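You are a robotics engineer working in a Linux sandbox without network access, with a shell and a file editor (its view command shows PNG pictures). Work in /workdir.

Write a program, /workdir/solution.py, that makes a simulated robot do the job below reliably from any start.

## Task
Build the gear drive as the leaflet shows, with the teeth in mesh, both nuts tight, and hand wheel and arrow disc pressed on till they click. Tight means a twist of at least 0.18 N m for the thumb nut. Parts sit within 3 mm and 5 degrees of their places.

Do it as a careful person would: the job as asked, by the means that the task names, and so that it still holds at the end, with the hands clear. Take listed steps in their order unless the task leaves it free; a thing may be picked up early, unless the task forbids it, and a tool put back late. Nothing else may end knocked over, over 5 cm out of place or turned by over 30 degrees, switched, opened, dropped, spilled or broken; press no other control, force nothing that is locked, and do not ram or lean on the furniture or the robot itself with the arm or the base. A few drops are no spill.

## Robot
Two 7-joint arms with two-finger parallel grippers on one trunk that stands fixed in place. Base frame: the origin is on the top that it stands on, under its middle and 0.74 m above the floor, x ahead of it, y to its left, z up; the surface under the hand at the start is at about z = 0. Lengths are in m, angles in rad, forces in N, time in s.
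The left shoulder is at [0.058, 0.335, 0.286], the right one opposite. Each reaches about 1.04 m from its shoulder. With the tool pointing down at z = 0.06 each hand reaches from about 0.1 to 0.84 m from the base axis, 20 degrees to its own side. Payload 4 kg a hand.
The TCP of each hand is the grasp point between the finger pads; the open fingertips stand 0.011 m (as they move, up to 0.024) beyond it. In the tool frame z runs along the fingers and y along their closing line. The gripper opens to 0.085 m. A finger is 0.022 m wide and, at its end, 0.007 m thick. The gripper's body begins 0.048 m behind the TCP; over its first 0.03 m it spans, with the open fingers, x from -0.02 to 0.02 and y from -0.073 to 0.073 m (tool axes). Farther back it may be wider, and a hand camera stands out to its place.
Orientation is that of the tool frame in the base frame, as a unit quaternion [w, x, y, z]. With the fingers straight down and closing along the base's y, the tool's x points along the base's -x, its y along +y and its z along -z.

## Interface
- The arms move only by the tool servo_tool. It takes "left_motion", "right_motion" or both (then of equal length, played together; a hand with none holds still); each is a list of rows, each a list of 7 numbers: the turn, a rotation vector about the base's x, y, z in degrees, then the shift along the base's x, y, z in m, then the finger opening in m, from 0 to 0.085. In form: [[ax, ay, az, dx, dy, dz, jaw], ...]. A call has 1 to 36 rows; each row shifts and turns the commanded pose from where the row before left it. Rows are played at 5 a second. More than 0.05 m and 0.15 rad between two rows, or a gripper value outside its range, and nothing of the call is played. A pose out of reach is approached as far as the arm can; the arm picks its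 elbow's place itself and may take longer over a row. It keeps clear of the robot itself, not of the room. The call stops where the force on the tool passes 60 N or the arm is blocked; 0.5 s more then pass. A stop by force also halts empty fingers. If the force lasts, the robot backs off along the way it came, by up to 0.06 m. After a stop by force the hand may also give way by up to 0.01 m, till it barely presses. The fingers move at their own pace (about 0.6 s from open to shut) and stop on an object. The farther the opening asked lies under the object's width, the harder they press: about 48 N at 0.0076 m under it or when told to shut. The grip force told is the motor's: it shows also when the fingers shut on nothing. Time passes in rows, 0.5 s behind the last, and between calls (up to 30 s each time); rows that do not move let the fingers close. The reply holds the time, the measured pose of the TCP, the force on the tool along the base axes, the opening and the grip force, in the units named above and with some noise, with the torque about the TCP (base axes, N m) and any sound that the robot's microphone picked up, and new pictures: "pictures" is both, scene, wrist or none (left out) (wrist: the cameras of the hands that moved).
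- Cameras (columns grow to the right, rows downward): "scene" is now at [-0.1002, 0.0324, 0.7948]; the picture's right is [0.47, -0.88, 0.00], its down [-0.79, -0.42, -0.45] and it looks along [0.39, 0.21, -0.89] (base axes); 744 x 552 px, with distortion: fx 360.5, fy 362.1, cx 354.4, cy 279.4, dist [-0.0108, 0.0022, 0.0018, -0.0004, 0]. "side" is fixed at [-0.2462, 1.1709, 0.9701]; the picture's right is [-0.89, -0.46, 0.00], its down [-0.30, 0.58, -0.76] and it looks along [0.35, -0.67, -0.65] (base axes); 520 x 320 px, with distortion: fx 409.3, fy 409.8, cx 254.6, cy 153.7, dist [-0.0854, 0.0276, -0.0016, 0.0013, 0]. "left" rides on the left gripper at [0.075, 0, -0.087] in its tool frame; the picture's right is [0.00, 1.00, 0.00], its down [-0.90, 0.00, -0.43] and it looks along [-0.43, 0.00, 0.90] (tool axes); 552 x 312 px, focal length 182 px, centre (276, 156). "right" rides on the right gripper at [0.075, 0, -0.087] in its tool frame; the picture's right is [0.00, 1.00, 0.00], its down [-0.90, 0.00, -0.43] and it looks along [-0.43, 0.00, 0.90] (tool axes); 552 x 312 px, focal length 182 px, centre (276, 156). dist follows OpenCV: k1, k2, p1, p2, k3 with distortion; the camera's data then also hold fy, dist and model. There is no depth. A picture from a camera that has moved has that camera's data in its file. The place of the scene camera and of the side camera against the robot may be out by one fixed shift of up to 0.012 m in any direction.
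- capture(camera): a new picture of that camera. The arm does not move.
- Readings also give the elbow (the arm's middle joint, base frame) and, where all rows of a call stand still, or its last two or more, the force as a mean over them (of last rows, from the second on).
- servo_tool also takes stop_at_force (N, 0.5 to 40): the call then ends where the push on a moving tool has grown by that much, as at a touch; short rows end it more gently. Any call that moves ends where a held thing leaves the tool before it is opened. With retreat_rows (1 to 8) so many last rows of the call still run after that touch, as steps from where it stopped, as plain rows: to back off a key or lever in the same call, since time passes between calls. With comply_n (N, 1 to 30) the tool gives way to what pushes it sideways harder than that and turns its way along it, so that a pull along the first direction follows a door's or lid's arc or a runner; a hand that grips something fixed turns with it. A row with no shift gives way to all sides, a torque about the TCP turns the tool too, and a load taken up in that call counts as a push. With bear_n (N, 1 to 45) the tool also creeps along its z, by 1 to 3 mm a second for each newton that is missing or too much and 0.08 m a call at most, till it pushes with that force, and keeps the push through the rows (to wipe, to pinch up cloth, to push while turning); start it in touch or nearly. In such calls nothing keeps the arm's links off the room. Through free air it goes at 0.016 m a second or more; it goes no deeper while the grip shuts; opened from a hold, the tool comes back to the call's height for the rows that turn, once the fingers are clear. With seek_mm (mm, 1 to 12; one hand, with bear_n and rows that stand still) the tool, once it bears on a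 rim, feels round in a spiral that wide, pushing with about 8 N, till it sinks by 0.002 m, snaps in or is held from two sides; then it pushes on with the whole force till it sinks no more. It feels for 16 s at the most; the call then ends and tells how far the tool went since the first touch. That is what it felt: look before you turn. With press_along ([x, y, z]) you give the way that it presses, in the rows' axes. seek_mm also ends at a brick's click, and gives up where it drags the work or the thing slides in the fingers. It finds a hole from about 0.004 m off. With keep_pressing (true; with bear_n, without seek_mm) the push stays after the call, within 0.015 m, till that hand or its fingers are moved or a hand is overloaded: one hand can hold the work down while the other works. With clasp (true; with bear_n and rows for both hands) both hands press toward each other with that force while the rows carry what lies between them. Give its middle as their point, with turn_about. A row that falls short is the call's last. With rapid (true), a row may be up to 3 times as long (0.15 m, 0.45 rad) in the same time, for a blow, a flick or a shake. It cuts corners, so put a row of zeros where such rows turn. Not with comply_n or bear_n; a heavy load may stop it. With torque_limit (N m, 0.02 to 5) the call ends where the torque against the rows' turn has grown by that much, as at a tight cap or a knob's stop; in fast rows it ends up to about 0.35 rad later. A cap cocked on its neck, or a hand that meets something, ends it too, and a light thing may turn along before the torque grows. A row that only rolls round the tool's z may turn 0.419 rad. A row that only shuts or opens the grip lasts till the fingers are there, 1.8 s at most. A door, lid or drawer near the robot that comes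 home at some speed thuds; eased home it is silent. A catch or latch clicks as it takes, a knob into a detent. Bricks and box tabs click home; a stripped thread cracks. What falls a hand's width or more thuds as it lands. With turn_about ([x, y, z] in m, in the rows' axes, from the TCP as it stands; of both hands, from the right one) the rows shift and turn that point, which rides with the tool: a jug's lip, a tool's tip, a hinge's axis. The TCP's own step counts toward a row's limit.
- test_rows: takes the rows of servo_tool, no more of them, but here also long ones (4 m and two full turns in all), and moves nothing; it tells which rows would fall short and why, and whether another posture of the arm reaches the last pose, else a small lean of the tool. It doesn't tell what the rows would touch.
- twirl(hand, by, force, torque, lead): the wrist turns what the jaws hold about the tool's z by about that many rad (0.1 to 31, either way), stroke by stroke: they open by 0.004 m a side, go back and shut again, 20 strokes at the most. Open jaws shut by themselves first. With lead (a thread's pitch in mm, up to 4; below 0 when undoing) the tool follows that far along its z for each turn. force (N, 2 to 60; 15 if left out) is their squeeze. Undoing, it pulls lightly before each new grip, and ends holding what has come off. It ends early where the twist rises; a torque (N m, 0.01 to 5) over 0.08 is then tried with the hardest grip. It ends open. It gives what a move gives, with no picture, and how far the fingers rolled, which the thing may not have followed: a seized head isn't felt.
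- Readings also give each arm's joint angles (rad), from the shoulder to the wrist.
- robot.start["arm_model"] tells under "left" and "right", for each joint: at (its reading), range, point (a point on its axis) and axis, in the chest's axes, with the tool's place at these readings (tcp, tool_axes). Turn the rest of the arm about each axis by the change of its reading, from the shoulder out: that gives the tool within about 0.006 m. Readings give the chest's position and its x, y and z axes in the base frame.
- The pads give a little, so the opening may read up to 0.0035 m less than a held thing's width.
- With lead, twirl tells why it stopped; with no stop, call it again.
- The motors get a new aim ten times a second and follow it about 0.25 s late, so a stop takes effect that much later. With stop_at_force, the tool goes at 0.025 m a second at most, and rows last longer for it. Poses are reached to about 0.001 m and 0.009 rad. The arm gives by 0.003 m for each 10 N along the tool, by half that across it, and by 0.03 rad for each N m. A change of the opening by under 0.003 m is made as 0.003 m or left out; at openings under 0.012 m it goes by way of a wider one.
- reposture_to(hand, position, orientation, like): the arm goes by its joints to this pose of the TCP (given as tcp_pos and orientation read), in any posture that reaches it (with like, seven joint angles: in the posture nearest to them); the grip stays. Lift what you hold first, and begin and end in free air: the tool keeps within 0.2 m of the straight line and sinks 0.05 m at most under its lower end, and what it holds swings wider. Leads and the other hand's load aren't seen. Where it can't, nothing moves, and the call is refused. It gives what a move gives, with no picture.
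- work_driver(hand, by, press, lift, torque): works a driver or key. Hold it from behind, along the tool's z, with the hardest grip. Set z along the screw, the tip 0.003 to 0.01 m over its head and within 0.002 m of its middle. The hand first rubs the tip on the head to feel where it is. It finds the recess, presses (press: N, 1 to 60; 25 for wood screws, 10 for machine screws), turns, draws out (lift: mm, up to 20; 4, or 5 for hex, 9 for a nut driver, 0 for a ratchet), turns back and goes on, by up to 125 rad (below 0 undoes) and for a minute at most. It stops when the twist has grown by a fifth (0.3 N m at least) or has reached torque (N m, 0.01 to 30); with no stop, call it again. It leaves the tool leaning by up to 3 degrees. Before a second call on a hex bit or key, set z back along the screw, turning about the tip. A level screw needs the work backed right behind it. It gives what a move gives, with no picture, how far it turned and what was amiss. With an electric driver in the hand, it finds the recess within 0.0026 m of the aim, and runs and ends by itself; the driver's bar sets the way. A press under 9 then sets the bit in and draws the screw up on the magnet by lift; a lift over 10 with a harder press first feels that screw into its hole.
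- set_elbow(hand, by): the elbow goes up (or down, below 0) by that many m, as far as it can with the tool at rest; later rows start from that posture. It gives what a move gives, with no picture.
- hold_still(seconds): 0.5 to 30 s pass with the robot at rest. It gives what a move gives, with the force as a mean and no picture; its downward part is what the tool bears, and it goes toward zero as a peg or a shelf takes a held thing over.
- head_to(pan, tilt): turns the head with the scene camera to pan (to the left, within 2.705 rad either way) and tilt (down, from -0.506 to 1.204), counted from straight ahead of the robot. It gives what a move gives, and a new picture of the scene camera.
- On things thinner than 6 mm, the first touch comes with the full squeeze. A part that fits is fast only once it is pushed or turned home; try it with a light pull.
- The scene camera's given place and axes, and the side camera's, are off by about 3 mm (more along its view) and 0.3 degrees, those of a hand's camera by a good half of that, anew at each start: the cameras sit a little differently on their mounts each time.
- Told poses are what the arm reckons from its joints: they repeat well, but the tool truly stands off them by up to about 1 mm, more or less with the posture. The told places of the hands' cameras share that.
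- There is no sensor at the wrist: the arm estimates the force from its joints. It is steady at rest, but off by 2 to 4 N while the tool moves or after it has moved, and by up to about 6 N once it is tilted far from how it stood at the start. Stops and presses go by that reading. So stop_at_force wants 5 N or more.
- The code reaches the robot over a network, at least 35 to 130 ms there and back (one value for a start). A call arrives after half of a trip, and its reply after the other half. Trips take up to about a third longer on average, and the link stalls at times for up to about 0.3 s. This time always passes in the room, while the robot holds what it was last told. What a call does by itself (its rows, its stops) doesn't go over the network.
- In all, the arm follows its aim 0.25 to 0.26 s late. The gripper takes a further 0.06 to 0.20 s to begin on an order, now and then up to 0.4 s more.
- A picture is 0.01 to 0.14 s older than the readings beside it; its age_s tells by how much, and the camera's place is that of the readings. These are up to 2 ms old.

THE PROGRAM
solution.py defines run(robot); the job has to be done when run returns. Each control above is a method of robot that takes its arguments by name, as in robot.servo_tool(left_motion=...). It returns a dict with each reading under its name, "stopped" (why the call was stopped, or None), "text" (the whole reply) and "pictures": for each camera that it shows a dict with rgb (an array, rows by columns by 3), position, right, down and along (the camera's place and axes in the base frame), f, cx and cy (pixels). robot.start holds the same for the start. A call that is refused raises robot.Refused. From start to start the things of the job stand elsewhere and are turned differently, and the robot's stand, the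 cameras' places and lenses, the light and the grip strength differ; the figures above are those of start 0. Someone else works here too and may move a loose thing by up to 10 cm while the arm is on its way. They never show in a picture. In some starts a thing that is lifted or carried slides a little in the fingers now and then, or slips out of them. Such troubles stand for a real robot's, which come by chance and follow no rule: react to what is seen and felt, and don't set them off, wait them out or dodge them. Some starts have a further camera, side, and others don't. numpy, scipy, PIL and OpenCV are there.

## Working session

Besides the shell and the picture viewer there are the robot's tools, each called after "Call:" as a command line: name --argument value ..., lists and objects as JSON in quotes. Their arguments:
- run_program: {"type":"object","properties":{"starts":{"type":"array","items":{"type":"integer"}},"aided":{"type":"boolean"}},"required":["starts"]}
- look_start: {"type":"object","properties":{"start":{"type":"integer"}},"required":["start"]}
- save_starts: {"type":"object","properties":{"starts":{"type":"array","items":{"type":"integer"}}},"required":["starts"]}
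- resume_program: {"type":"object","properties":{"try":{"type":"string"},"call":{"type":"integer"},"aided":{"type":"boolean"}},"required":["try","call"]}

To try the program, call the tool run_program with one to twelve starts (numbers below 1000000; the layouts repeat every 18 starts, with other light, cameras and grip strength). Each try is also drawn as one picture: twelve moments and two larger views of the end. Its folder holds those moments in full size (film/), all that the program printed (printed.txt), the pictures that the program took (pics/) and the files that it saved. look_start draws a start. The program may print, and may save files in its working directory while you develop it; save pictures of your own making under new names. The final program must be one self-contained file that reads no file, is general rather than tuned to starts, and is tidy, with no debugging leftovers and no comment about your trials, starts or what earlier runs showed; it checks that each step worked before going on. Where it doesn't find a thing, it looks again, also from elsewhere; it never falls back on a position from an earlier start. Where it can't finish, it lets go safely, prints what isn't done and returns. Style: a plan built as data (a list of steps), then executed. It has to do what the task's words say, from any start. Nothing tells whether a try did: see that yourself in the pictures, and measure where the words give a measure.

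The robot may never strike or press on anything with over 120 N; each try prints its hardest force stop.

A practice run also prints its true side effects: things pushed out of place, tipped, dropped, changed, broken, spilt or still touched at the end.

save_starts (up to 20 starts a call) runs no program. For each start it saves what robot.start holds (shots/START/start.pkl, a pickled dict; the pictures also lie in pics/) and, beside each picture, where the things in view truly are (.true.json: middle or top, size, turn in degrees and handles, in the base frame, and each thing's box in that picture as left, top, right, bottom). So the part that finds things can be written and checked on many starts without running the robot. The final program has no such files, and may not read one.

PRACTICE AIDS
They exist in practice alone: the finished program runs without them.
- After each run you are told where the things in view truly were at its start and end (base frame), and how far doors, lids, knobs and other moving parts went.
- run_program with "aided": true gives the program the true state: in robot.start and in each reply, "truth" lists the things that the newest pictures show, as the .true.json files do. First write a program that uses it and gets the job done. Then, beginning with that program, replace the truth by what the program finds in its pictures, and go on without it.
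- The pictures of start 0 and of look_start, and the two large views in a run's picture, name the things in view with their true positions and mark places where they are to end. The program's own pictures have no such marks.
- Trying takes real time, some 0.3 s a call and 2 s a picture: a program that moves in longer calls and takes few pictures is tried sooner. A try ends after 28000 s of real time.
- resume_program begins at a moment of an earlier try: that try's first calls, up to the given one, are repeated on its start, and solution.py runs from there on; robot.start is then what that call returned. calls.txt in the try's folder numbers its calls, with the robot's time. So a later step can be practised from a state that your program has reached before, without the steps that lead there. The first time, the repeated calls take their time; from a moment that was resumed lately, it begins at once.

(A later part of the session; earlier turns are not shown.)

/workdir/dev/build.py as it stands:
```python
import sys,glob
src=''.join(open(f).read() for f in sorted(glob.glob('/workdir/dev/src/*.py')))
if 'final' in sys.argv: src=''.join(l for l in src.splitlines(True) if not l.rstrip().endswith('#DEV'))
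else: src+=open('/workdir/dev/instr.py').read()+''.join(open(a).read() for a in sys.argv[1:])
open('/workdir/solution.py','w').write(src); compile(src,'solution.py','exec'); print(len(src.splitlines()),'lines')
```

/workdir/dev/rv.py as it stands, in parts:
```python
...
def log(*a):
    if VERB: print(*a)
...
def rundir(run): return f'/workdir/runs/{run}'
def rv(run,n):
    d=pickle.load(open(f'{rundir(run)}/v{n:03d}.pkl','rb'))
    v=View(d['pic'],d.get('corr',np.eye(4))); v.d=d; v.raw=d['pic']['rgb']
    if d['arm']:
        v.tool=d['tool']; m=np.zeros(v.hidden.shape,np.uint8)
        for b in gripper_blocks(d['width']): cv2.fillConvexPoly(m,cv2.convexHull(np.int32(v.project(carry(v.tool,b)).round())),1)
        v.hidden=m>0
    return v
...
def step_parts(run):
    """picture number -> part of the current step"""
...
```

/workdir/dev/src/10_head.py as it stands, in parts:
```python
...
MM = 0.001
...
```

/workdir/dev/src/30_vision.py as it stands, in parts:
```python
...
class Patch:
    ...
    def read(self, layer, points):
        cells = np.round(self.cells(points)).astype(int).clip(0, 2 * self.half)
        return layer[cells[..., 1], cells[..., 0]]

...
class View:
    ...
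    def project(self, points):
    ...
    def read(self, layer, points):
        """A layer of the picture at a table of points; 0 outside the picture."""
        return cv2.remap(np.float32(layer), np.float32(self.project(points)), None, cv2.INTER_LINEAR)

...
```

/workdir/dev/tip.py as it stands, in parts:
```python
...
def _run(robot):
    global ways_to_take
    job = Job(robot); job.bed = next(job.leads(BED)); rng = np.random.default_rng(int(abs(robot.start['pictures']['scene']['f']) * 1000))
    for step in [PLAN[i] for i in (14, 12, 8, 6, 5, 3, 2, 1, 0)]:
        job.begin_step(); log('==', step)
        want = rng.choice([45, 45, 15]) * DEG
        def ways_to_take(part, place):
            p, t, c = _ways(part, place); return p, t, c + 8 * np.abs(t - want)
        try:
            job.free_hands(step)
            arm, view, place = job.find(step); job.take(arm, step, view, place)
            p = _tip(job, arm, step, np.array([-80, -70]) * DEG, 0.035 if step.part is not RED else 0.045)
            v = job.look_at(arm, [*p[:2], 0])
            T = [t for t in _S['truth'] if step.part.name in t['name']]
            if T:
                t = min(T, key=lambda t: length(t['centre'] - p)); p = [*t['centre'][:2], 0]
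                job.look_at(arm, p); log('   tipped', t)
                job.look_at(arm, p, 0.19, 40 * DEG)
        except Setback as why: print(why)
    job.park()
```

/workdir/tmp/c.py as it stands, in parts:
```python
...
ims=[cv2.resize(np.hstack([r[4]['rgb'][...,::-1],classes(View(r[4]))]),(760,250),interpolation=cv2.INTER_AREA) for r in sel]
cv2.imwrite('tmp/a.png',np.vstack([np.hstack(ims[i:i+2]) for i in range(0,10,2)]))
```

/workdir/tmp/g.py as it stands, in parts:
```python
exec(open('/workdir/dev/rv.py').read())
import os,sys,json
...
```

Call:
run_program --starts '[1,5,9,29,39]' --aided true

```text
start 1: the program crashed; ended at 174 s after 94 calls; force stops 0; side effects: none; picture: runs/019_start1/film.png
truly, at the start (base frame, m): gear drive bed middle [0.253, -0.028, 0.031], turned -91.0 degrees; red pinion middle [0.415, 0.28, 0.03], turned -90.0 degrees; yellow double gear middle [0.33, 0.2, 0.015], turned -90.0 degrees; green double gear middle [0.325, 0.282, 0.015], turned -90.0 degrees; blue gear middle [0.415, 0.202, 0.02], turned -90.0 degrees; short spacer middle [0.141, 0.163, 0.005], turned -114.0 degrees; short spacer middle [0.052, 0.199, 0.005], turned -53.0 degrees; tall spacer middle [0.159, 0.215, 0.01], turned 15.0 degrees; bridge bar middle [0.345, -0.346, 0.016], turned 0.0 degrees; thumb nut middle [0.136, -0.23, 0.008], turned 148.0 degrees; thumb nut middle [0.152, -0.319, 0.008], turned -85.0 degrees; orange hand wheel middle [0.449, -0.227, 0.02], turned -51.0 degrees; black arrow disc middle [0.345, -0.252, 0.011], turned 29.0 degrees; fittings tray middle [0.345, -0.29, 0.007], turned -90.0 degrees; gear drive leaflet middle [0.6, -0.028, 0.133], turned -91.0 degrees; gear tray middle [0.33, 0.24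, 0.006], turned -90.0 degrees
truly, at the end (base frame, m): 
Traceback (most recent call last):
  File "solution.py", line 1604, in run
    try: _run(_Robot(robot))
         ~~~~^^^^^^^^^^^^^^^
  File "solution.py", line 1632, in _run
    arm, view, place = job.find(step); job.take(arm, step, view, place)
                                       ~~~~~~~~^^^^^^^^^^^^^^^^^^^^^^^^
  File "solution.py", line 1248, in take
    poses, costs = poses[able], costs[able] + self.awkwardness(arm, step, place, poses[able])
                                              ~~~~~~~~~~~~~~~~^^^^^^^^^^^^^^^^^^^^^^^^^^^^^^^
  File "solution.py", line 1231, in awkwardness
    holds, spins, costs = within(place, tool_frame(poses)), self.spins(step), []
                                                            ~~~~~~~~~~^^^^^^
  File "solution.py", line 1391, in spins
    driver = next(place for done, place in self.built.items() if done.part is step.meshes)
StopIteration

start 5: the program crashed; ended at 196 s after 103 calls; force stops 0; side effects: none; picture: runs/019_start5/film.png
truly, at the start (base frame, m): gear drive bed middle [0.264, 0.044, 0.031], turned -170.0 degrees; red pinion middle [0.415, 0.28, 0.03], turned -90.0 degrees; yellow double gear middle [0.33, 0.2, 0.015], turned -90.0 degrees; green double gear middle [0.325, 0.282, 0.015], turned -90.0 degrees; blue gear middle [0.415, 0.202, 0.02], turned -90.0 degrees; short spacer middle [0.196, 0.204, 0.005], turned -15.0 degrees; short spacer middle [0.113, 0.222, 0.005], turned -145.0 degrees; tall spacer middle [0.159, 0.193, 0.01], turned -89.0 degrees; bridge bar middle [0.345, -0.346, 0.016], turned 0.0 degrees; thumb nut middle [0.229, -0.222, 0.013], turned -54.0 degrees; thumb nut middle [0.143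, -0.338, 0.008], turned -99.0 degrees; orange hand wheel middle [0.443, -0.224, 0.02], turned -60.0 degrees; black arrow disc middle [0.299, -0.22, 0.011], turned -41.0 degrees; gear drive leaflet middle [0.602, -0.055, 0.133], turned -91.0 degrees; gear tray middle [0.33, 0.24, 0.006], turned -90.0 degrees; fittings tray middle [0.345, -0.29, 0.007], turned -90.0 degrees
truly, at the end (base frame, m): gear drive bed middle [0.264, 0.044, 0.031], turned -170.0 degrees; red pinion middle [0.415, 0.28, 0.03], turned -90.0 degrees; yellow double gear middle [0.33, 0.2, 0.015], turned -90.0 degrees; green double gear middle [0.325, 0.282, 0.015], turned -90.0 degrees; blue gear middle [0.415, 0.202, 0.02], turned -90.0 degrees; short spacer middle [0.196, 0.204, 0.005], turned -15.0 degrees; short spacer middle [0.113, 0.222, 0.005], turned -145.0 degrees; tall spacer middle [0.159, 0.193, 0.01], turned -89.0 degrees; bridge bar middle [0.345, -0.346, 0.016], turned 0.0 degrees; thumb nut middle [-0.039, 0.124, 0.008], turned 171.0 degrees; thumb nut middle [0.143, -0.338, 0.008], turned -99.0 degrees; orange hand wheel middle [0.538, -0.304, 0.015], turned -86.0 degrees; black arrow disc middle [0.525, 0.424, 0.006], turned 55.0 degrees; gear tray middle [0.33, 0.24, 0.006], turned -90.0 degrees; teal t-shirt middle [0.292, 0.538, 0.044], its own corners (two of the hem, then the upper outer ends) [[0.198, 0.53, 0.003], [0.302, 0.556, 0.002], [0.211, 0.409, 0.012], [0.223, 0.597, 0.001]], the middle of its top edge [0.402, 0.506, 0.005], 12% lying open; gear drive leaflet middle [0.602, -0.055, 0.133], turned -91.0 degrees
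Traceback (most recent call last):
  File "solution.py", line 1604, in run
    try: _run(_Robot(robot))
         ~~~~^^^^^^^^^^^^^^^
  File "solution.py", line 1632, in _run
    arm, view, place = job.find(step); job.take(arm, step, view, place)
                                       ~~~~~~~~^^^^^^^^^^^^^^^^^^^^^^^^
  File "solution.py", line 1248, in take
    poses, costs = poses[able], costs[able] + self.awkwardness(arm, step, place, poses[able])
                                              ~~~~~~~~~~~~~~~~^^^^^^^^^^^^^^^^^^^^^^^^^^^^^^^
  File "solution.py", line 1231, in awkwardness
    holds, spins, costs = within(place, tool_frame(poses)), self.spins(step), []
                                                            ~~~~~~~~~~^^^^^^
  File "solution.py", line 1391, in spins
    driver = next(place for done, place in self.built.items() if done.part is step.meshes)
StopIteration

start 9: the program crashed; ended at 202 s after 110 calls; force stops 0; side effects: none; picture: runs/019_start9/film.png
truly, at the start (base frame, m): gear drive bed middle [0.196, 0.069, 0.031], turned 171.0 degrees; red pinion middle [0.365, 0.33, 0.03], turned -90.0 degrees; yellow double gear middle [0.28, 0.25, 0.015], turned -90.0 degrees; green double gear middle [0.275, 0.332, 0.015], turned -90.0 degrees; blue gear middle [0.365, 0.252, 0.02], turned -90.0 degrees; short spacer middle [0.18, 0.262, 0.01], turned -73.0 degrees; short spacer middle [0.01, 0.252, 0.005], turned -113.0 degrees; tall spacer middle [0.112, 0.213, 0.01], turned -132.0 degrees; bridge bar middle [0.295, -0.296, 0.016], turned 0.0 degrees; thumb nut middle [0.045, -0.18, 0.008], turned 156.0 degrees; thumb nut middle [0.176, -0.253, 0.013], turned -70.0 degrees; orange hand wheel middle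 [0.385, -0.219, 0.02], turned 31.0 degrees; black arrow disc middle [0.283, -0.205, 0.011], turned -90.0 degrees; gear drive leaflet middle [0.553, 0.029, 0.133], turned -89.0 degrees; teal t-shirt middle [0.242, 0.588, 0.044], its own corners (two of the hem, then the upper outer ends) [[0.148, 0.58, 0.003], [0.252, 0.606, 0.002], [0.161, 0.459, 0.012], [0.173, 0.647, 0.001]], the middle of its top edge [0.352, 0.556, 0.005], 12% lying open; fittings tray middle [0.295, -0.24, 0.007], turned -90.0 degrees
truly, at the end (base frame, m): 
Traceback (most recent call last):
  File "solution.py", line 1604, in run
    try: _run(_Robot(robot))
         ~~~~^^^^^^^^^^^^^^^
  File "solution.py", line 1632, in _run
    arm, view, place = job.find(step); job.take(arm, step, view, place)
                                       ~~~~~~~~^^^^^^^^^^^^^^^^^^^^^^^^
  File "solution.py", line 1248, in take
    poses, costs = poses[able], costs[able] + self.awkwardness(arm, step, place, poses[able])
                                              ~~~~~~~~~~~~~~~~^^^^^^^^^^^^^^^^^^^^^^^^^^^^^^^
  File "solution.py", line 1231, in awkwardness
    holds, spins, costs = within(place, tool_frame(poses)), self.spins(step), []
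                                                            ~~~~~~~~~~^^^^^^
  File "solution.py", line 1391, in spins
    driver = next(place for done, place in self.built.items() if done.part is step.meshes)
StopIteration

start 29: the program crashed; ended at 213 s after 138 calls; force stops 0; side effects: none; picture: runs/019_start29/film.png
truly, at the start (base frame, m): gear drive bed middle [0.271, 0.047, 0.031], turned 0.0 degrees; red pinion middle [0.415, 0.38, 0.03], turned -90.0 degrees; yellow double gear middle [0.33, 0.3, 0.015], turned -90.0 degrees; green double gear middle [0.325, 0.382, 0.015], turned -90.0 degrees; blue gear middle [0.415, 0.302, 0.02], turned -90.0 degrees; short spacer middle [0.232, 0.316, 0.01], turned -9.0 degrees; short spacer middle [0.172, 0.38, 0.005], turned -118.0 degrees; tall spacer middle [0.111, 0.271, 0.01], turned -83.0 degrees; bridge bar middle [0.345, -0.246, 0.016], turned 0.0 degrees; thumb nut middle [0.131, -0.152, 0.008], turned -109.0 degrees; thumb nut middle [0.085, -0.207, 0.008], turned -52.0 degrees; orange hand wheel middle [0.425, -0.155, 0.02], turned -90.0 degrees; black arrow disc middle [0.302, -0.151, 0.011], turned -82.0 degrees; gear drive leaflet middle [0.595, 0.08, 0.133], turned -90.0 degrees; gear tray middle [0.33, 0.34, 0.006], turned -90.0 degrees; fittings tray middle [0.345, -0.19, 0.007], turned -90.0 degrees
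truly, at the end (base frame, m): gear drive bed middle [0.271, 0.047, 0.031], turned 0.0 degrees; red pinion middle [0.415, 0.38, 0.03], turned -90.0 degrees; yellow double gear middle [0.33, 0.3, 0.015], turned -90.0 degrees; green double gear middle [0.325, 0.382, 0.015], turned -90.0 degrees; blue gear middle [0.415, 0.302, 0.02], turned -90.0 degrees; short spacer middle [0.232, 0.316, 0.01], turned -9.0 degrees; short spacer middle [0.172, 0.38, 0.005], turned -118.0 degrees; tall spacer middle [0.111, 0.271, 0.01], turned -83.0 degrees; bridge bar middle [0.345, -0.246, 0.016], turned 0.0 degrees; thumb nut middle [0.399, 0.171, 0.008], turned 135.0 degrees; thumb nut middle [0.085, -0.207, 0.008], turned -52.0 degrees; orange hand wheel middle [0.579, -0.201, 0.015], turned -108.0 degrees; black arrow disc middle [0.075, 0.175, 0.006], turned 17.0 degrees; gear tray middle [0.33, 0.34, 0.006], turned -90.0 degrees; gear drive leaflet middle [0.595, 0.08, 0.133], turned -90.0 degrees; teal t-shirt middle [0.292, 0.638, 0.044], its own corners (two of the hem, then the upper outer ends) [[0.198, 0.63, 0.003], [0.302, 0.656, 0.002], [0.211, 0.509, 0.012], [0.223, 0.697, 0.001]], the middle of its top edge [0.402, 0.606, 0.005], 12% lying open
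Traceback (most recent call last):
  File "solution.py", line 1604, in run
    try: _run(_Robot(robot))
         ~~~~^^^^^^^^^^^^^^^
  File "solution.py", line 1632, in _run
    arm, view, place = job.find(step); job.take(arm, step, view, place)
                                       ~~~~~~~~^^^^^^^^^^^^^^^^^^^^^^^^
  File "solution.py", line 1248, in take
    poses, costs = poses[able], costs[able] + self.awkwardness(arm, step, place, poses[able])
                                              ~~~~~~~~~~~~~~~~^^^^^^^^^^^^^^^^^^^^^^^^^^^^^^^
  File "solution.py", line 1231, in awkwardness
    holds, spins, costs = within(place, tool_frame(poses)), self.spins(step), []
                                                            ~~~~~~~~~~^^^^^^
  File "solution.py", line 1391, in spins
    driver = next(place for done, place in self.built.items() if done.part is step.meshes)
StopIteration

start 39: the program crashed; ended at 177 s after 100 calls; force stops 0; side effects: none; picture: runs/019_start39/film.png
truly, at the start (base frame, m): gear drive bed middle [0.247, 0.044, 0.031], turned -171.0 degrees; red pinion middle [0.415, 0.28, 0.03], turned -90.0 degrees; yellow double gear middle [0.33, 0.2, 0.015], turned -90.0 degrees; green double gear middle [0.325, 0.282, 0.015], turned -90.0 degrees; blue gear middle [0.415, 0.202, 0.02], turned -90.0 degrees; short spacer middle [0.158, 0.168, 0.005], turned 147.0 degrees; short spacer middle [0.235, 0.211, 0.01], turned 39.0 degrees; tall spacer middle [0.127, 0.238, 0.01], turned -151.0 degrees; bridge bar middle [0.345, -0.346, 0.016], turned 0.0 degrees; thumb nut middle [0.09, -0.208, 0.008], turned 119.0 degrees; thumb nut middle [0.194, -0.204, 0.01], turned 78.0 degrees; orange hand wheel middle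 [0.417, -0.275, 0.02], turned 69.0 degrees; black arrow disc middle [0.32, -0.221, 0.011], turned -113.0 degrees; gear drive leaflet middle [0.59, 0.046, 0.133], turned -91.0 degrees; gear tray middle [0.33, 0.24, 0.006], turned -90.0 degrees; fittings tray middle [0.345, -0.29, 0.007], turned -90.0 degrees
truly, at the end (base frame, m): gear drive bed middle [0.247, 0.044, 0.031], turned -171.0 degrees; red pinion middle [0.415, 0.28, 0.03], turned -90.0 degrees; yellow double gear middle [0.33, 0.2, 0.015], turned -90.0 degrees; green double gear middle [0.325, 0.282, 0.015], turned -90.0 degrees; blue gear middle [0.415, 0.202, 0.02], turned -90.0 degrees; short spacer middle [0.158, 0.168, 0.005], turned 147.0 degrees; short spacer middle [0.235, 0.211, 0.01], turned 39.0 degrees; tall spacer middle [0.127, 0.238, 0.01], turned -151.0 degrees; bridge bar middle [0.345, -0.346, 0.016], turned 0.0 degrees; thumb nut middle [0.336, -0.08, 0.013], turned 109.0 degrees; thumb nut middle [0.194, -0.204, 0.01], turned 78.0 degrees; orange hand wheel middle [0.621, -0.243, 0.015], turned 62.0 degrees; black arrow disc middle [0.32, -0.221, 0.011], turned -113.0 degrees; gear tray middle [0.33, 0.24, 0.006], turned -90.0 degrees; gear drive leaflet middle [0.59, 0.046, 0.133], turned -91.0 degrees; teal t-shirt middle [0.292, 0.538, 0.044], its own corners (two of the hem, then the upper outer ends) [[0.198, 0.53, 0.003], [0.302, 0.556, 0.002], [0.211, 0.409, 0.012], [0.223, 0.597, 0.001]], the middle of its top edge [0.402, 0.506, 0.005], 12% lying open
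the arrow disc is not where it was
Traceback (most recent call last):
  File "solution.py", line 1604, in run
    try: _run(_Robot(robot))
         ~~~~^^^^^^^^^^^^^^^
  File "solution.py", line 1632, in _run
    arm, view, place = job.find(step); job.take(arm, step, view, place)
                                       ~~~~~~~~^^^^^^^^^^^^^^^^^^^^^^^^
  File "solution.py", line 1248, in take
    poses, costs = poses[able], costs[able] + self.awkwardness(arm, step, place, poses[able])
                                              ~~~~~~~~~~~~~~~~^^^^^^^^^^^^^^^^^^^^^^^^^^^^^^^
  File "solution.py", line 1231, in awkwardness
    holds, spins, costs = within(place, tool_frame(poses)), self.spins(step), []
                                                            ~~~~~~~~~~^^^^^^
  File "solution.py", line 1391, in spins
    driver = next(place for done, place in self.built.items() if done.part is step.meshes)
StopIteration
```

```bash
cd /workdir && sed -i 's/^    for step in \[PLAN\[i\]/    job.awkwardness = lambda *a: 0\n&/' dev/tip.py && python dev/build.py dev/tip.py
```

```text
1642 lines
```

Call:
run_program --starts '[2,7,12,41]' --aided true

```text
start 2: the program ran to its end; ended at 383 s after 206 calls; force stops 0; side effects: none; picture: runs/020_start2/film.png
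truly, at the start (base frame, m): gear drive bed middle [0.28, 0.299, 0.031], turned -2.0 degrees; red pinion middle [0.415, 0.58, 0.03], turned -90.0 degrees; yellow double gear middle [0.33, 0.5, 0.015], turned -90.0 degrees; green double gear middle [0.325, 0.582, 0.015], turned -90.0 degrees; blue gear middle [0.415, 0.502, 0.02], turned -90.0 degrees; short spacer middle [0.194, 0.482, 0.005], turned 177.0 degrees; short spacer middle [0.176, 0.552, 0.005], turned -79.0 degrees; tall spacer middle [0.081, 0.496, 0.01], turned -170.0 degrees; bridge bar middle [0.345, -0.046, 0.016], turned 0.0 degrees; thumb nut middle [0.109, 0.054, 0.008], turned 137.0 degrees; thumb nut middle [0.248, 0.091, 0.014], turned 163.0 degrees; orange hand wheel middle [0.437, 0.059, 0.02], turned -49.0 degrees; black arrow disc middle [0.333, 0.045, 0.011], turned -90.0 degrees; gear tray middle [0.33, 0.54, 0.006], turned -90.0 degrees; fittings tray middle [0.345, 0.01, 0.007], turned -90.0 degrees; gear drive leaflet middle [0.602, 0.266, 0.133], turned -89.0 degrees
truly, at the end (base frame, m): 
the arrow disc is not where it was
the fingers met something beside the blue gear

start 7: the program ran to its end; ended at 431 s after 242 calls; force stops 0; side effects: none; picture: runs/020_start7/film.png
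truly, at the start (base frame, m): gear drive bed middle [0.253, 0.032, 0.031], turned -174.0 degrees; red pinion middle [0.365, 0.28, 0.03], turned -90.0 degrees; yellow double gear middle [0.28, 0.2, 0.015], turned -90.0 degrees; green double gear middle [0.275, 0.282, 0.015], turned -90.0 degrees; blue gear middle [0.365, 0.202, 0.02], turned -90.0 degrees; short spacer middle [0.142, 0.276, 0.005], turned -31.0 degrees; short spacer middle [0.028, 0.203, 0.005], turned -151.0 degrees; tall spacer middle [0.181, 0.215, 0.015], turned 31.0 degrees; bridge bar middle [0.295, -0.346, 0.016], turned 0.0 degrees; thumb nut middle [0.055, -0.22, 0.008], turned 81.0 degrees; thumb nut middle [0.185, -0.261, 0.013], turned 94.0 degrees; orange hand wheel middle [0.39, -0.275, 0.02], turned 113.0 degrees; black arrow disc middle [0.301, -0.286, 0.011], turned -54.0 degrees; gear drive leaflet middle [0.529, 0.031, 0.133], turned -90.0 degrees; fittings tray middle [0.295, -0.29, 0.007], turned -90.0 degrees; gear tray middle [0.28, 0.24, 0.006], turned -90.0 degrees
truly, at the end (base frame, m):

start 12: the program ran to its end; ended at 362 s after 210 calls; force stops 0; side effects: none; picture: runs/020_start12/film.png
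truly, at the start (base frame, m): gear drive bed middle [0.306, -0.159, 0.031], turned 7.0 degrees; red pinion middle [0.415, 0.23, 0.03], turned -90.0 degrees; yellow double gear middle [0.33, 0.15, 0.015], turned -90.0 degrees; green double gear middle [0.325, 0.232, 0.015], turned -90.0 degrees; blue gear middle [0.415, 0.152, 0.02], turned -90.0 degrees; short spacer middle [0.155, 0.124, 0.005], turned -162.0 degrees; short spacer middle [0.125, 0.222, 0.005], turned 139.0 degrees; tall spacer middle [0.081, 0.167, 0.01], turned -28.0 degrees; bridge bar middle [0.345, -0.396, 0.016], turned 0.0 degrees; thumb nut middle [0.113, -0.252, 0.008], turned 138.0 degrees; thumb nut middle [0.24, -0.293, 0.013], turned 101.0 degrees; orange hand wheel middle [0.408, -0.329, 0.02], turned 49.0 degrees; black arrow disc middle [0.324, -0.271, 0.011], turned 138.0 degrees; gear drive leaflet middle [0.599, -0.051, 0.133], turned -91.0 degrees; fittings tray middle [0.345, -0.34, 0.007], turned -90.0 degrees; gear tray middle [0.33, 0.19, 0.006], turned -90.0 degrees
truly, at the end (base frame, m): 
the hand wheel is not where it was
the left arm cannot get there
the left arm cannot get there

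start 41: the program ran to its end; ended at 389 s after 199 calls; force stops 0; side effects: none; picture: runs/020_start41/film.png
truly, at the start (base frame, m): gear drive bed middle [0.264, 0.044, 0.031], turned -170.0 degrees; red pinion middle [0.415, 0.28, 0.03], turned -90.0 degrees; yellow double gear middle [0.33, 0.2, 0.015], turned -90.0 degrees; green double gear middle [0.325, 0.282, 0.015], turned -90.0 degrees; blue gear middle [0.415, 0.202, 0.02], turned -90.0 degrees; short spacer middle [0.196, 0.204, 0.005], turned -15.0 degrees; short spacer middle [0.113, 0.222, 0.005], turned -145.0 degrees; tall spacer middle [0.159, 0.193, 0.01], turned -89.0 degrees; bridge bar middle [0.345, -0.346, 0.016], turned 0.0 degrees; thumb nut middle [0.229, -0.222, 0.013], turned -54.0 degrees; thumb nut middle [0.143, -0.338, 0.008], turned -99.0 degrees; orange hand wheel middle [0.443, -0.224, 0.02], turned -60.0 degrees; black arrow disc middle [0.299, -0.22, 0.011], turned -41.0 degrees; gear drive leaflet middle [0.602, -0.055, 0.133], turned -91.0 degrees; gear tray middle [0.33, 0.24, 0.006], turned -90.0 degrees; fittings tray middle [0.345, -0.29, 0.007], turned -90.0 degrees
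truly, at the end (base frame, m):
```

```bash
cd /workdir && cat > tmp/tipped.py <<'E'
import os
def tipped_cases():
    for run in sorted(r for r in os.listdir('/workdir/runs') if r[:3] in ('019','020')):
        parts=step_parts(run)
        for l in open(rundir(run)+'/log.txt'):
            m=re.match(r'\[ *\d+ c\d+ p(\d+)\] +tipped (.*)',l)
            if m and os.path.exists(f'{rundir(run)}/v{int(m[1])+1:03d}.pkl'): yield run,int(m[1]),parts[int(m[1])],eval(m[2])
def crop(v,c,size=150,half=0.04):
    q=v.project(np.array(c,float)); r=half*v.focal[0]/((np.array(c)-v.eye)@v.camera[:3,2]); s=size/2/r
    return cv2.warpAffine(np.uint8(255*(v.raw[...,::-1]/255)**0.7),np.array([[s,0,size/2-s*q[0]],[0,s,size/2-s*q[1]]]),(size,size),flags=cv2.INTER_CUBIC)
E
cat > tmp/a.py <<'E'
exec(open('/workdir/dev/rv.py').read()); exec(open('tmp/tipped.py').read())
C=sorted(tipped_cases(),key=lambda c:c[2].name); ims=[]
for run,n,part,t in C:
    im=np.hstack([crop(rv(run,k),t['centre'],150,part.radius+0.016) for k in (n,n+1)])
    cv2.putText(im,f"{run[1:3]}/{run[9:]} {t['tilt']} {t['foot_top_z']}",(2,10),0,0.4,(255,0,255)); ims.append(im)
while len(ims)%5: ims.append(0*ims[0])
cv2.imwrite('tmp/a.png',np.vstack([np.hstack(ims[i:i+5]) for i in range(0,len(ims),5)]))
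E
python tmp/a.py; grep -B12 -A1 "met something" runs/020_start2/log.txt | cut -c1-160;  grep -B4 "cannot get" runs/020_start12/log.txt | cut -c1-160
```

```text
[  162 c91 p24]    at left [337.3 298.1 120. ] [88.1  0. ] cost 0.05 room 0.035
[  168 c94 p25]    at left [336.8 298.  120. ] [268.1   0. ] cost 0.47 room 0.035
[  171 c97 p26]    at left [215.2 251.4 120. ] [268.1 -25. ] cost 2.67 room 0.035
[  171 c98 p27]    calibrated left [-2.7  0.2 -1.7] [-0. -0. -0.] share 0.64
[  171 c98 p27]    vs truth [ 0.1  0.3 -0.5] spin 0.1 lean 0/0 foot 0.0
[  176 c100 p27]    at left [417.5 431.8 140. ] [270.   0.] cost 0.14 room 0.035
[  176 c101 p28]    near [(0.98, 414, 501, 2), (0.97, 414, 499, 2)]
[  176 c101 p28]    resting level 0.005 flat 0.82 free 0.85 lean 3.8 [ 0.3  0.2 -1.4]
[  180 c103 p28]    at left [388.1 521.3  54.2] [323.7  45. ] cost 2.89 room 0.035
[  180 c104 p29]    again [ 1.6 -1.9] share 0.78
[  180 c104 p29]    resting level 0.005 flat 0.75 free 0.74 lean 0.1 [-0. -0.  0.]
[  180 c104 p29]    vs truth [ 0.3 -0.9 -0.1] spin -0.1 lean 0/0 foot 0.005
the fingers met something beside the blue gear
[  184 c106 p29] == mount the green double gear at +20 mm
[  162 c101 p29]    vs truth [ 0.3  1.1 -1.2] spin 0.1 lean 0/0 foot 0.005
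[  166 c104 p30]    grip [ 1.5  0.  24. ] [ 1.2 -0.3 24.2] w 0.0536 share 0.66
[  168 c105 p30]    no route left [ 0.4  0.2  0.1 -2.5  0.3] [ 0.1 -0.1  0.   0.9 -1.2]
[  177 c108 p30]    at left [  39.9 -488.8   41.8] [ 36. -70.] cost -1.77 room 0.035
the left arm cannot get there
--
[  259 c159 p42]    again [-0.4 -0.1] share 0.64
[  259 c159 p42]    resting level 0.005 flat 0.65 free 0.70 lean 1.8 [0.1 0.2 0.5]
[  264 c162 p43]    grip [-0.2  0.  41.7] [-0.3 -0.2 41.9] w 0.0148 share 0.56
[  272 c165 p43]    at left [  34.6 -492.7   49.6] [ 36. -70.] cost -2.19 room 0.035
the left arm cannot get there
```

View /workdir/tmp/a.png

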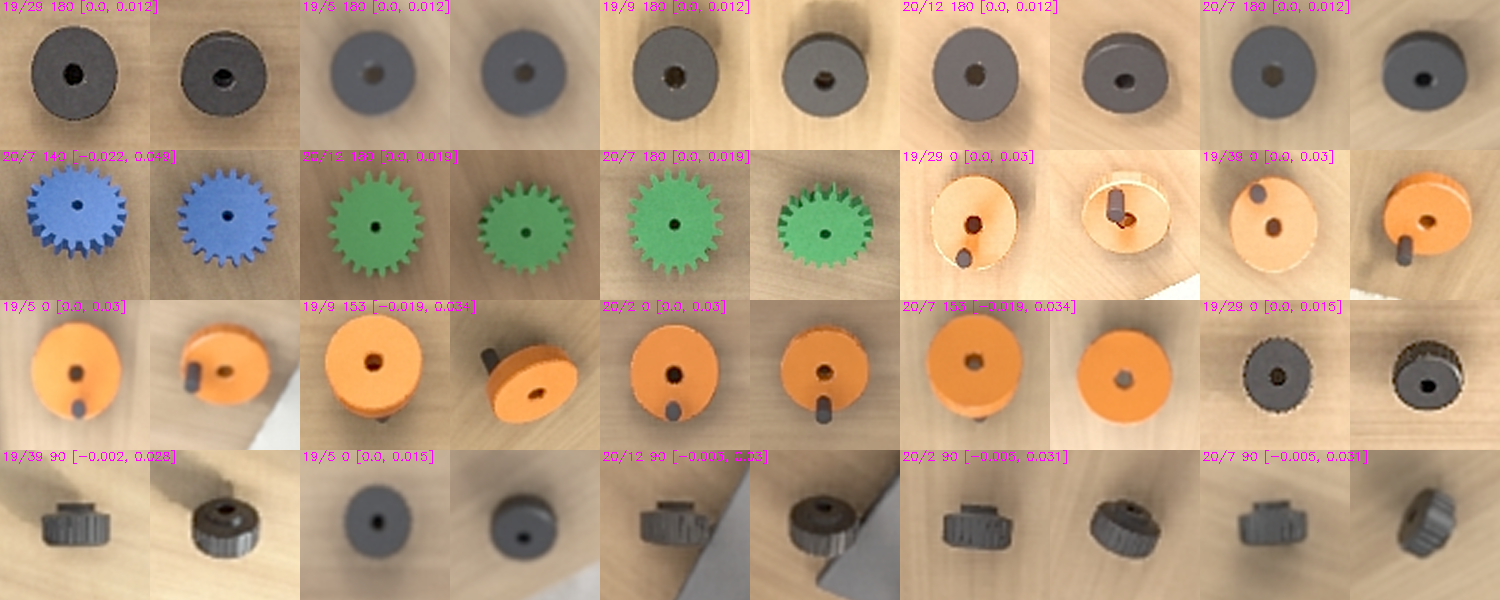

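```bash
cd /workdir && tail -42 runs/020_start7/log.txt | cut -c1-140; grep -c tipped runs/020*/log.txt
```

```text
[  305 c183 p47] == mount the red pinion at -60 mm
[  305 c183 p47]    hits 0.6 [(0.86, 366, 289)]
[  312 c185 p47]    at left [302.1 268.8 139.8] [198.   0.] cost 0.13 room 0.035
[  312 c186 p48]    near [(0.9, 364, 279, 2)]
[  312 c186 p48]    resting level 0.005 flat 0.73 free 0.77 lean 1.5 [-0.1  0.  -2.7]
[  315 c188 p48]    at left [364.4 279.5  81.3] [198.   0.] cost 6.28 room 0.035
[  315 c189 p49]    again [0.5 0.2] share 0.61
[  315 c189 p49]    resting level 0.005 flat 0.68 free 0.69 lean 0.5 [-0.1  0.  -0.5]
[  319 c192 p50]    grip [ 0.6  0.  40.8] [ 0.4  0.  41. ] w 0.0148 share 0.63
[  327 c195 p50]    at left [475.1 486.3  48.9] [ 90. -70.] cost -1.05 room 0.035
[  330 c197 p50]    elbow left [-1.246, 1.428, -1.086, 1.169, 0.047, 1.595, 1.984]
[  335 c200 p50]    at left [475.5 542.6 137.3] [90.  0.] cost 0.13 room 0.035
[  335 c201 p51] == mount the tall spacer at +60 mm
[  335 c201 p51]    hits 0.6 [(0.91, 179, 220), (0.44, -85, -30), (0.43, -71, -30), (0.35, -24, -27), (0.31, 147, 280)]
[  342 c203 p51]    at left [247.4 219.9 139.8] [0. 0.] cost 0.37 room 0.035
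[  342 c204 p52]    near [(0.87, 179, 213, 2)]
[  342 c204 p52]    resting level 0.005 flat 0.74 free 0.83 lean 1.3 [ 0.3 -0.2  2.3]
[  350 c206 p52]    at left [210.5 236.8  58.8] [216.  45.] cost 1.88 room 0.035
[  350 c207 p53]    again [1.3 0.5] share 0.69
[  350 c207 p53]    resting level 0.005 flat 0.68 free 0.71 lean 2.3 [ 0.6  0.  -0.2]
[  355 c210 p54]    grip [12.   0.  28.6] [11.5 -0.  28.3] w 0.018 share 0.51
[  357 c211 p54]    no route left [ 0.2  0.2  0.1 -2.5  0.8] [-0.1  0.2  0.   1.6 -1.2]
[  357 c211 p54]    no route left [ 0.2  0.2  0.1 -2.5  0.8] [ 0.1 -0.2  0.   3.5 -1.2]
[  364 c213 p54]    at left [593.3 345.4  38.1] [108. -70.] cost 5.22 room 0.035
[  370 c217 p54]    at left [579.6 389.5 137.3] [108.   0.] cost 0.13 room 0.035
[  370 c218 p55] == mount the short spacer at +20 mm
[  370 c218 p55]    hits 0.6 [(0.89, 138, 282), (0.87, 23, 207), (0.54, 323, 575), (0.49, 676, 483), (0.49, 337, 549)]
[  387 c223 p55]    at right [189.7 281.2 120. ] [  0. -25.] cost 1.62 room 0.035
[  387 c224 p56]    near [(0.89, 140, 274, 2), (0.71, 26, 201, 2)]
[  387 c224 p56]    resting level 0.0 flat 0.92 free 0.96 lean 11.4 [-1.1 -0.2  0. ]
[  387 c224 p56]    elbow right [0.88, 1.223, -1.012, 0.806, 0.494, 1.468, 1.639]
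[  397 c227 p56]    at right [149.7 274.7  65.2] [180.  15.] cost 7.67 room 0.035
[  397 c228 p57]    again [ 1.1 -0. ] share 0.75
[  397 c228 p57]    resting level 0.0 flat 0.82 free 0.84 lean 0.5 [-0.2  0.  -0.4]
[  401 c231 p58]    grip [ 8.2  0.  30. ] [ 8.2  0.2 30. ] w 0.0176 share 0.49
[  403 c232 p58]    no route right [0.1 0.3 0.1 3.1 0.3] [-0.1 -0.3  0.   4.7 -1.2]
[  403 c232 p58]    no route right [0.1 0.3 0.1 3.1 0.3] [ 0.1  0.2  0.   3.1 -1.2]
[  403 c232 p58]    no route right [0.1 0.3 0.1 3.1 0.3] [ 0.1  0.2  0.   2.8 -1.2]
[  413 c234 p58]    at right [ 26.  124.8  37.2] [  0. -70.] cost 4.68 room 0.035
[  419 c238 p58]    at right [ 67.6 124.1 137.4] [0. 0.] cost 0.13 room 0.035
[  427 c241 p59]    unwinding right [-0.435, 0.302, 1.051, 1.677, -0.271, 1.319, 0.314]
[  430 c242 p59] real 509 s, cpu 63 s
runs/020_start12/log.txt:3
runs/020_start2/log.txt:2
runs/020_start41/log.txt:0
runs/020_start7/log.txt:5
```

```bash
cd /workdir && cat >> tmp/tipped.py <<'E'
def after_drop():
    for run in sorted(r for r in os.listdir('/workdir/runs') if r[:3] in ('019','020')):
        parts=step_parts(run)
        for l in open(rundir(run)+'/log.txt'):
            m=re.match(r'\[ *\d+ c\d+ p(\d+)\] +at \w+ \[(.*?)\] \[.* -[78]0\. *\]',l)
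            if m and parts.get(int(m[1])+1) is parts[int(m[1])]: yield run,int(m[1])+1,parts[int(m[1])],np.array(m[2].split(),float)*[MM,MM,0]
E
cat > tmp/a.py <<'E'
exec(open('/workdir/dev/rv.py').read()); exec(open('tmp/tipped.py').read())
C=sorted(after_drop(),key=lambda c:c[2].name); ims=[]
for run,n,part,p in C:
    im=crop(rv(run,n),p,150,0.075)
    cv2.putText(im,f"{run[1:3]}/{run[9:]} {n} {part.name[:6]}",(2,10),0,0.4,(255,0,255)); ims.append(im)
while len(ims)%10: ims.append(0*ims[0])
cv2.imwrite('tmp/a.png',np.vstack([np.hstack(ims[i:i+10]) for i in range(0,len(ims),10)]))
E
python tmp/a.py
```

```text
(no output)
```

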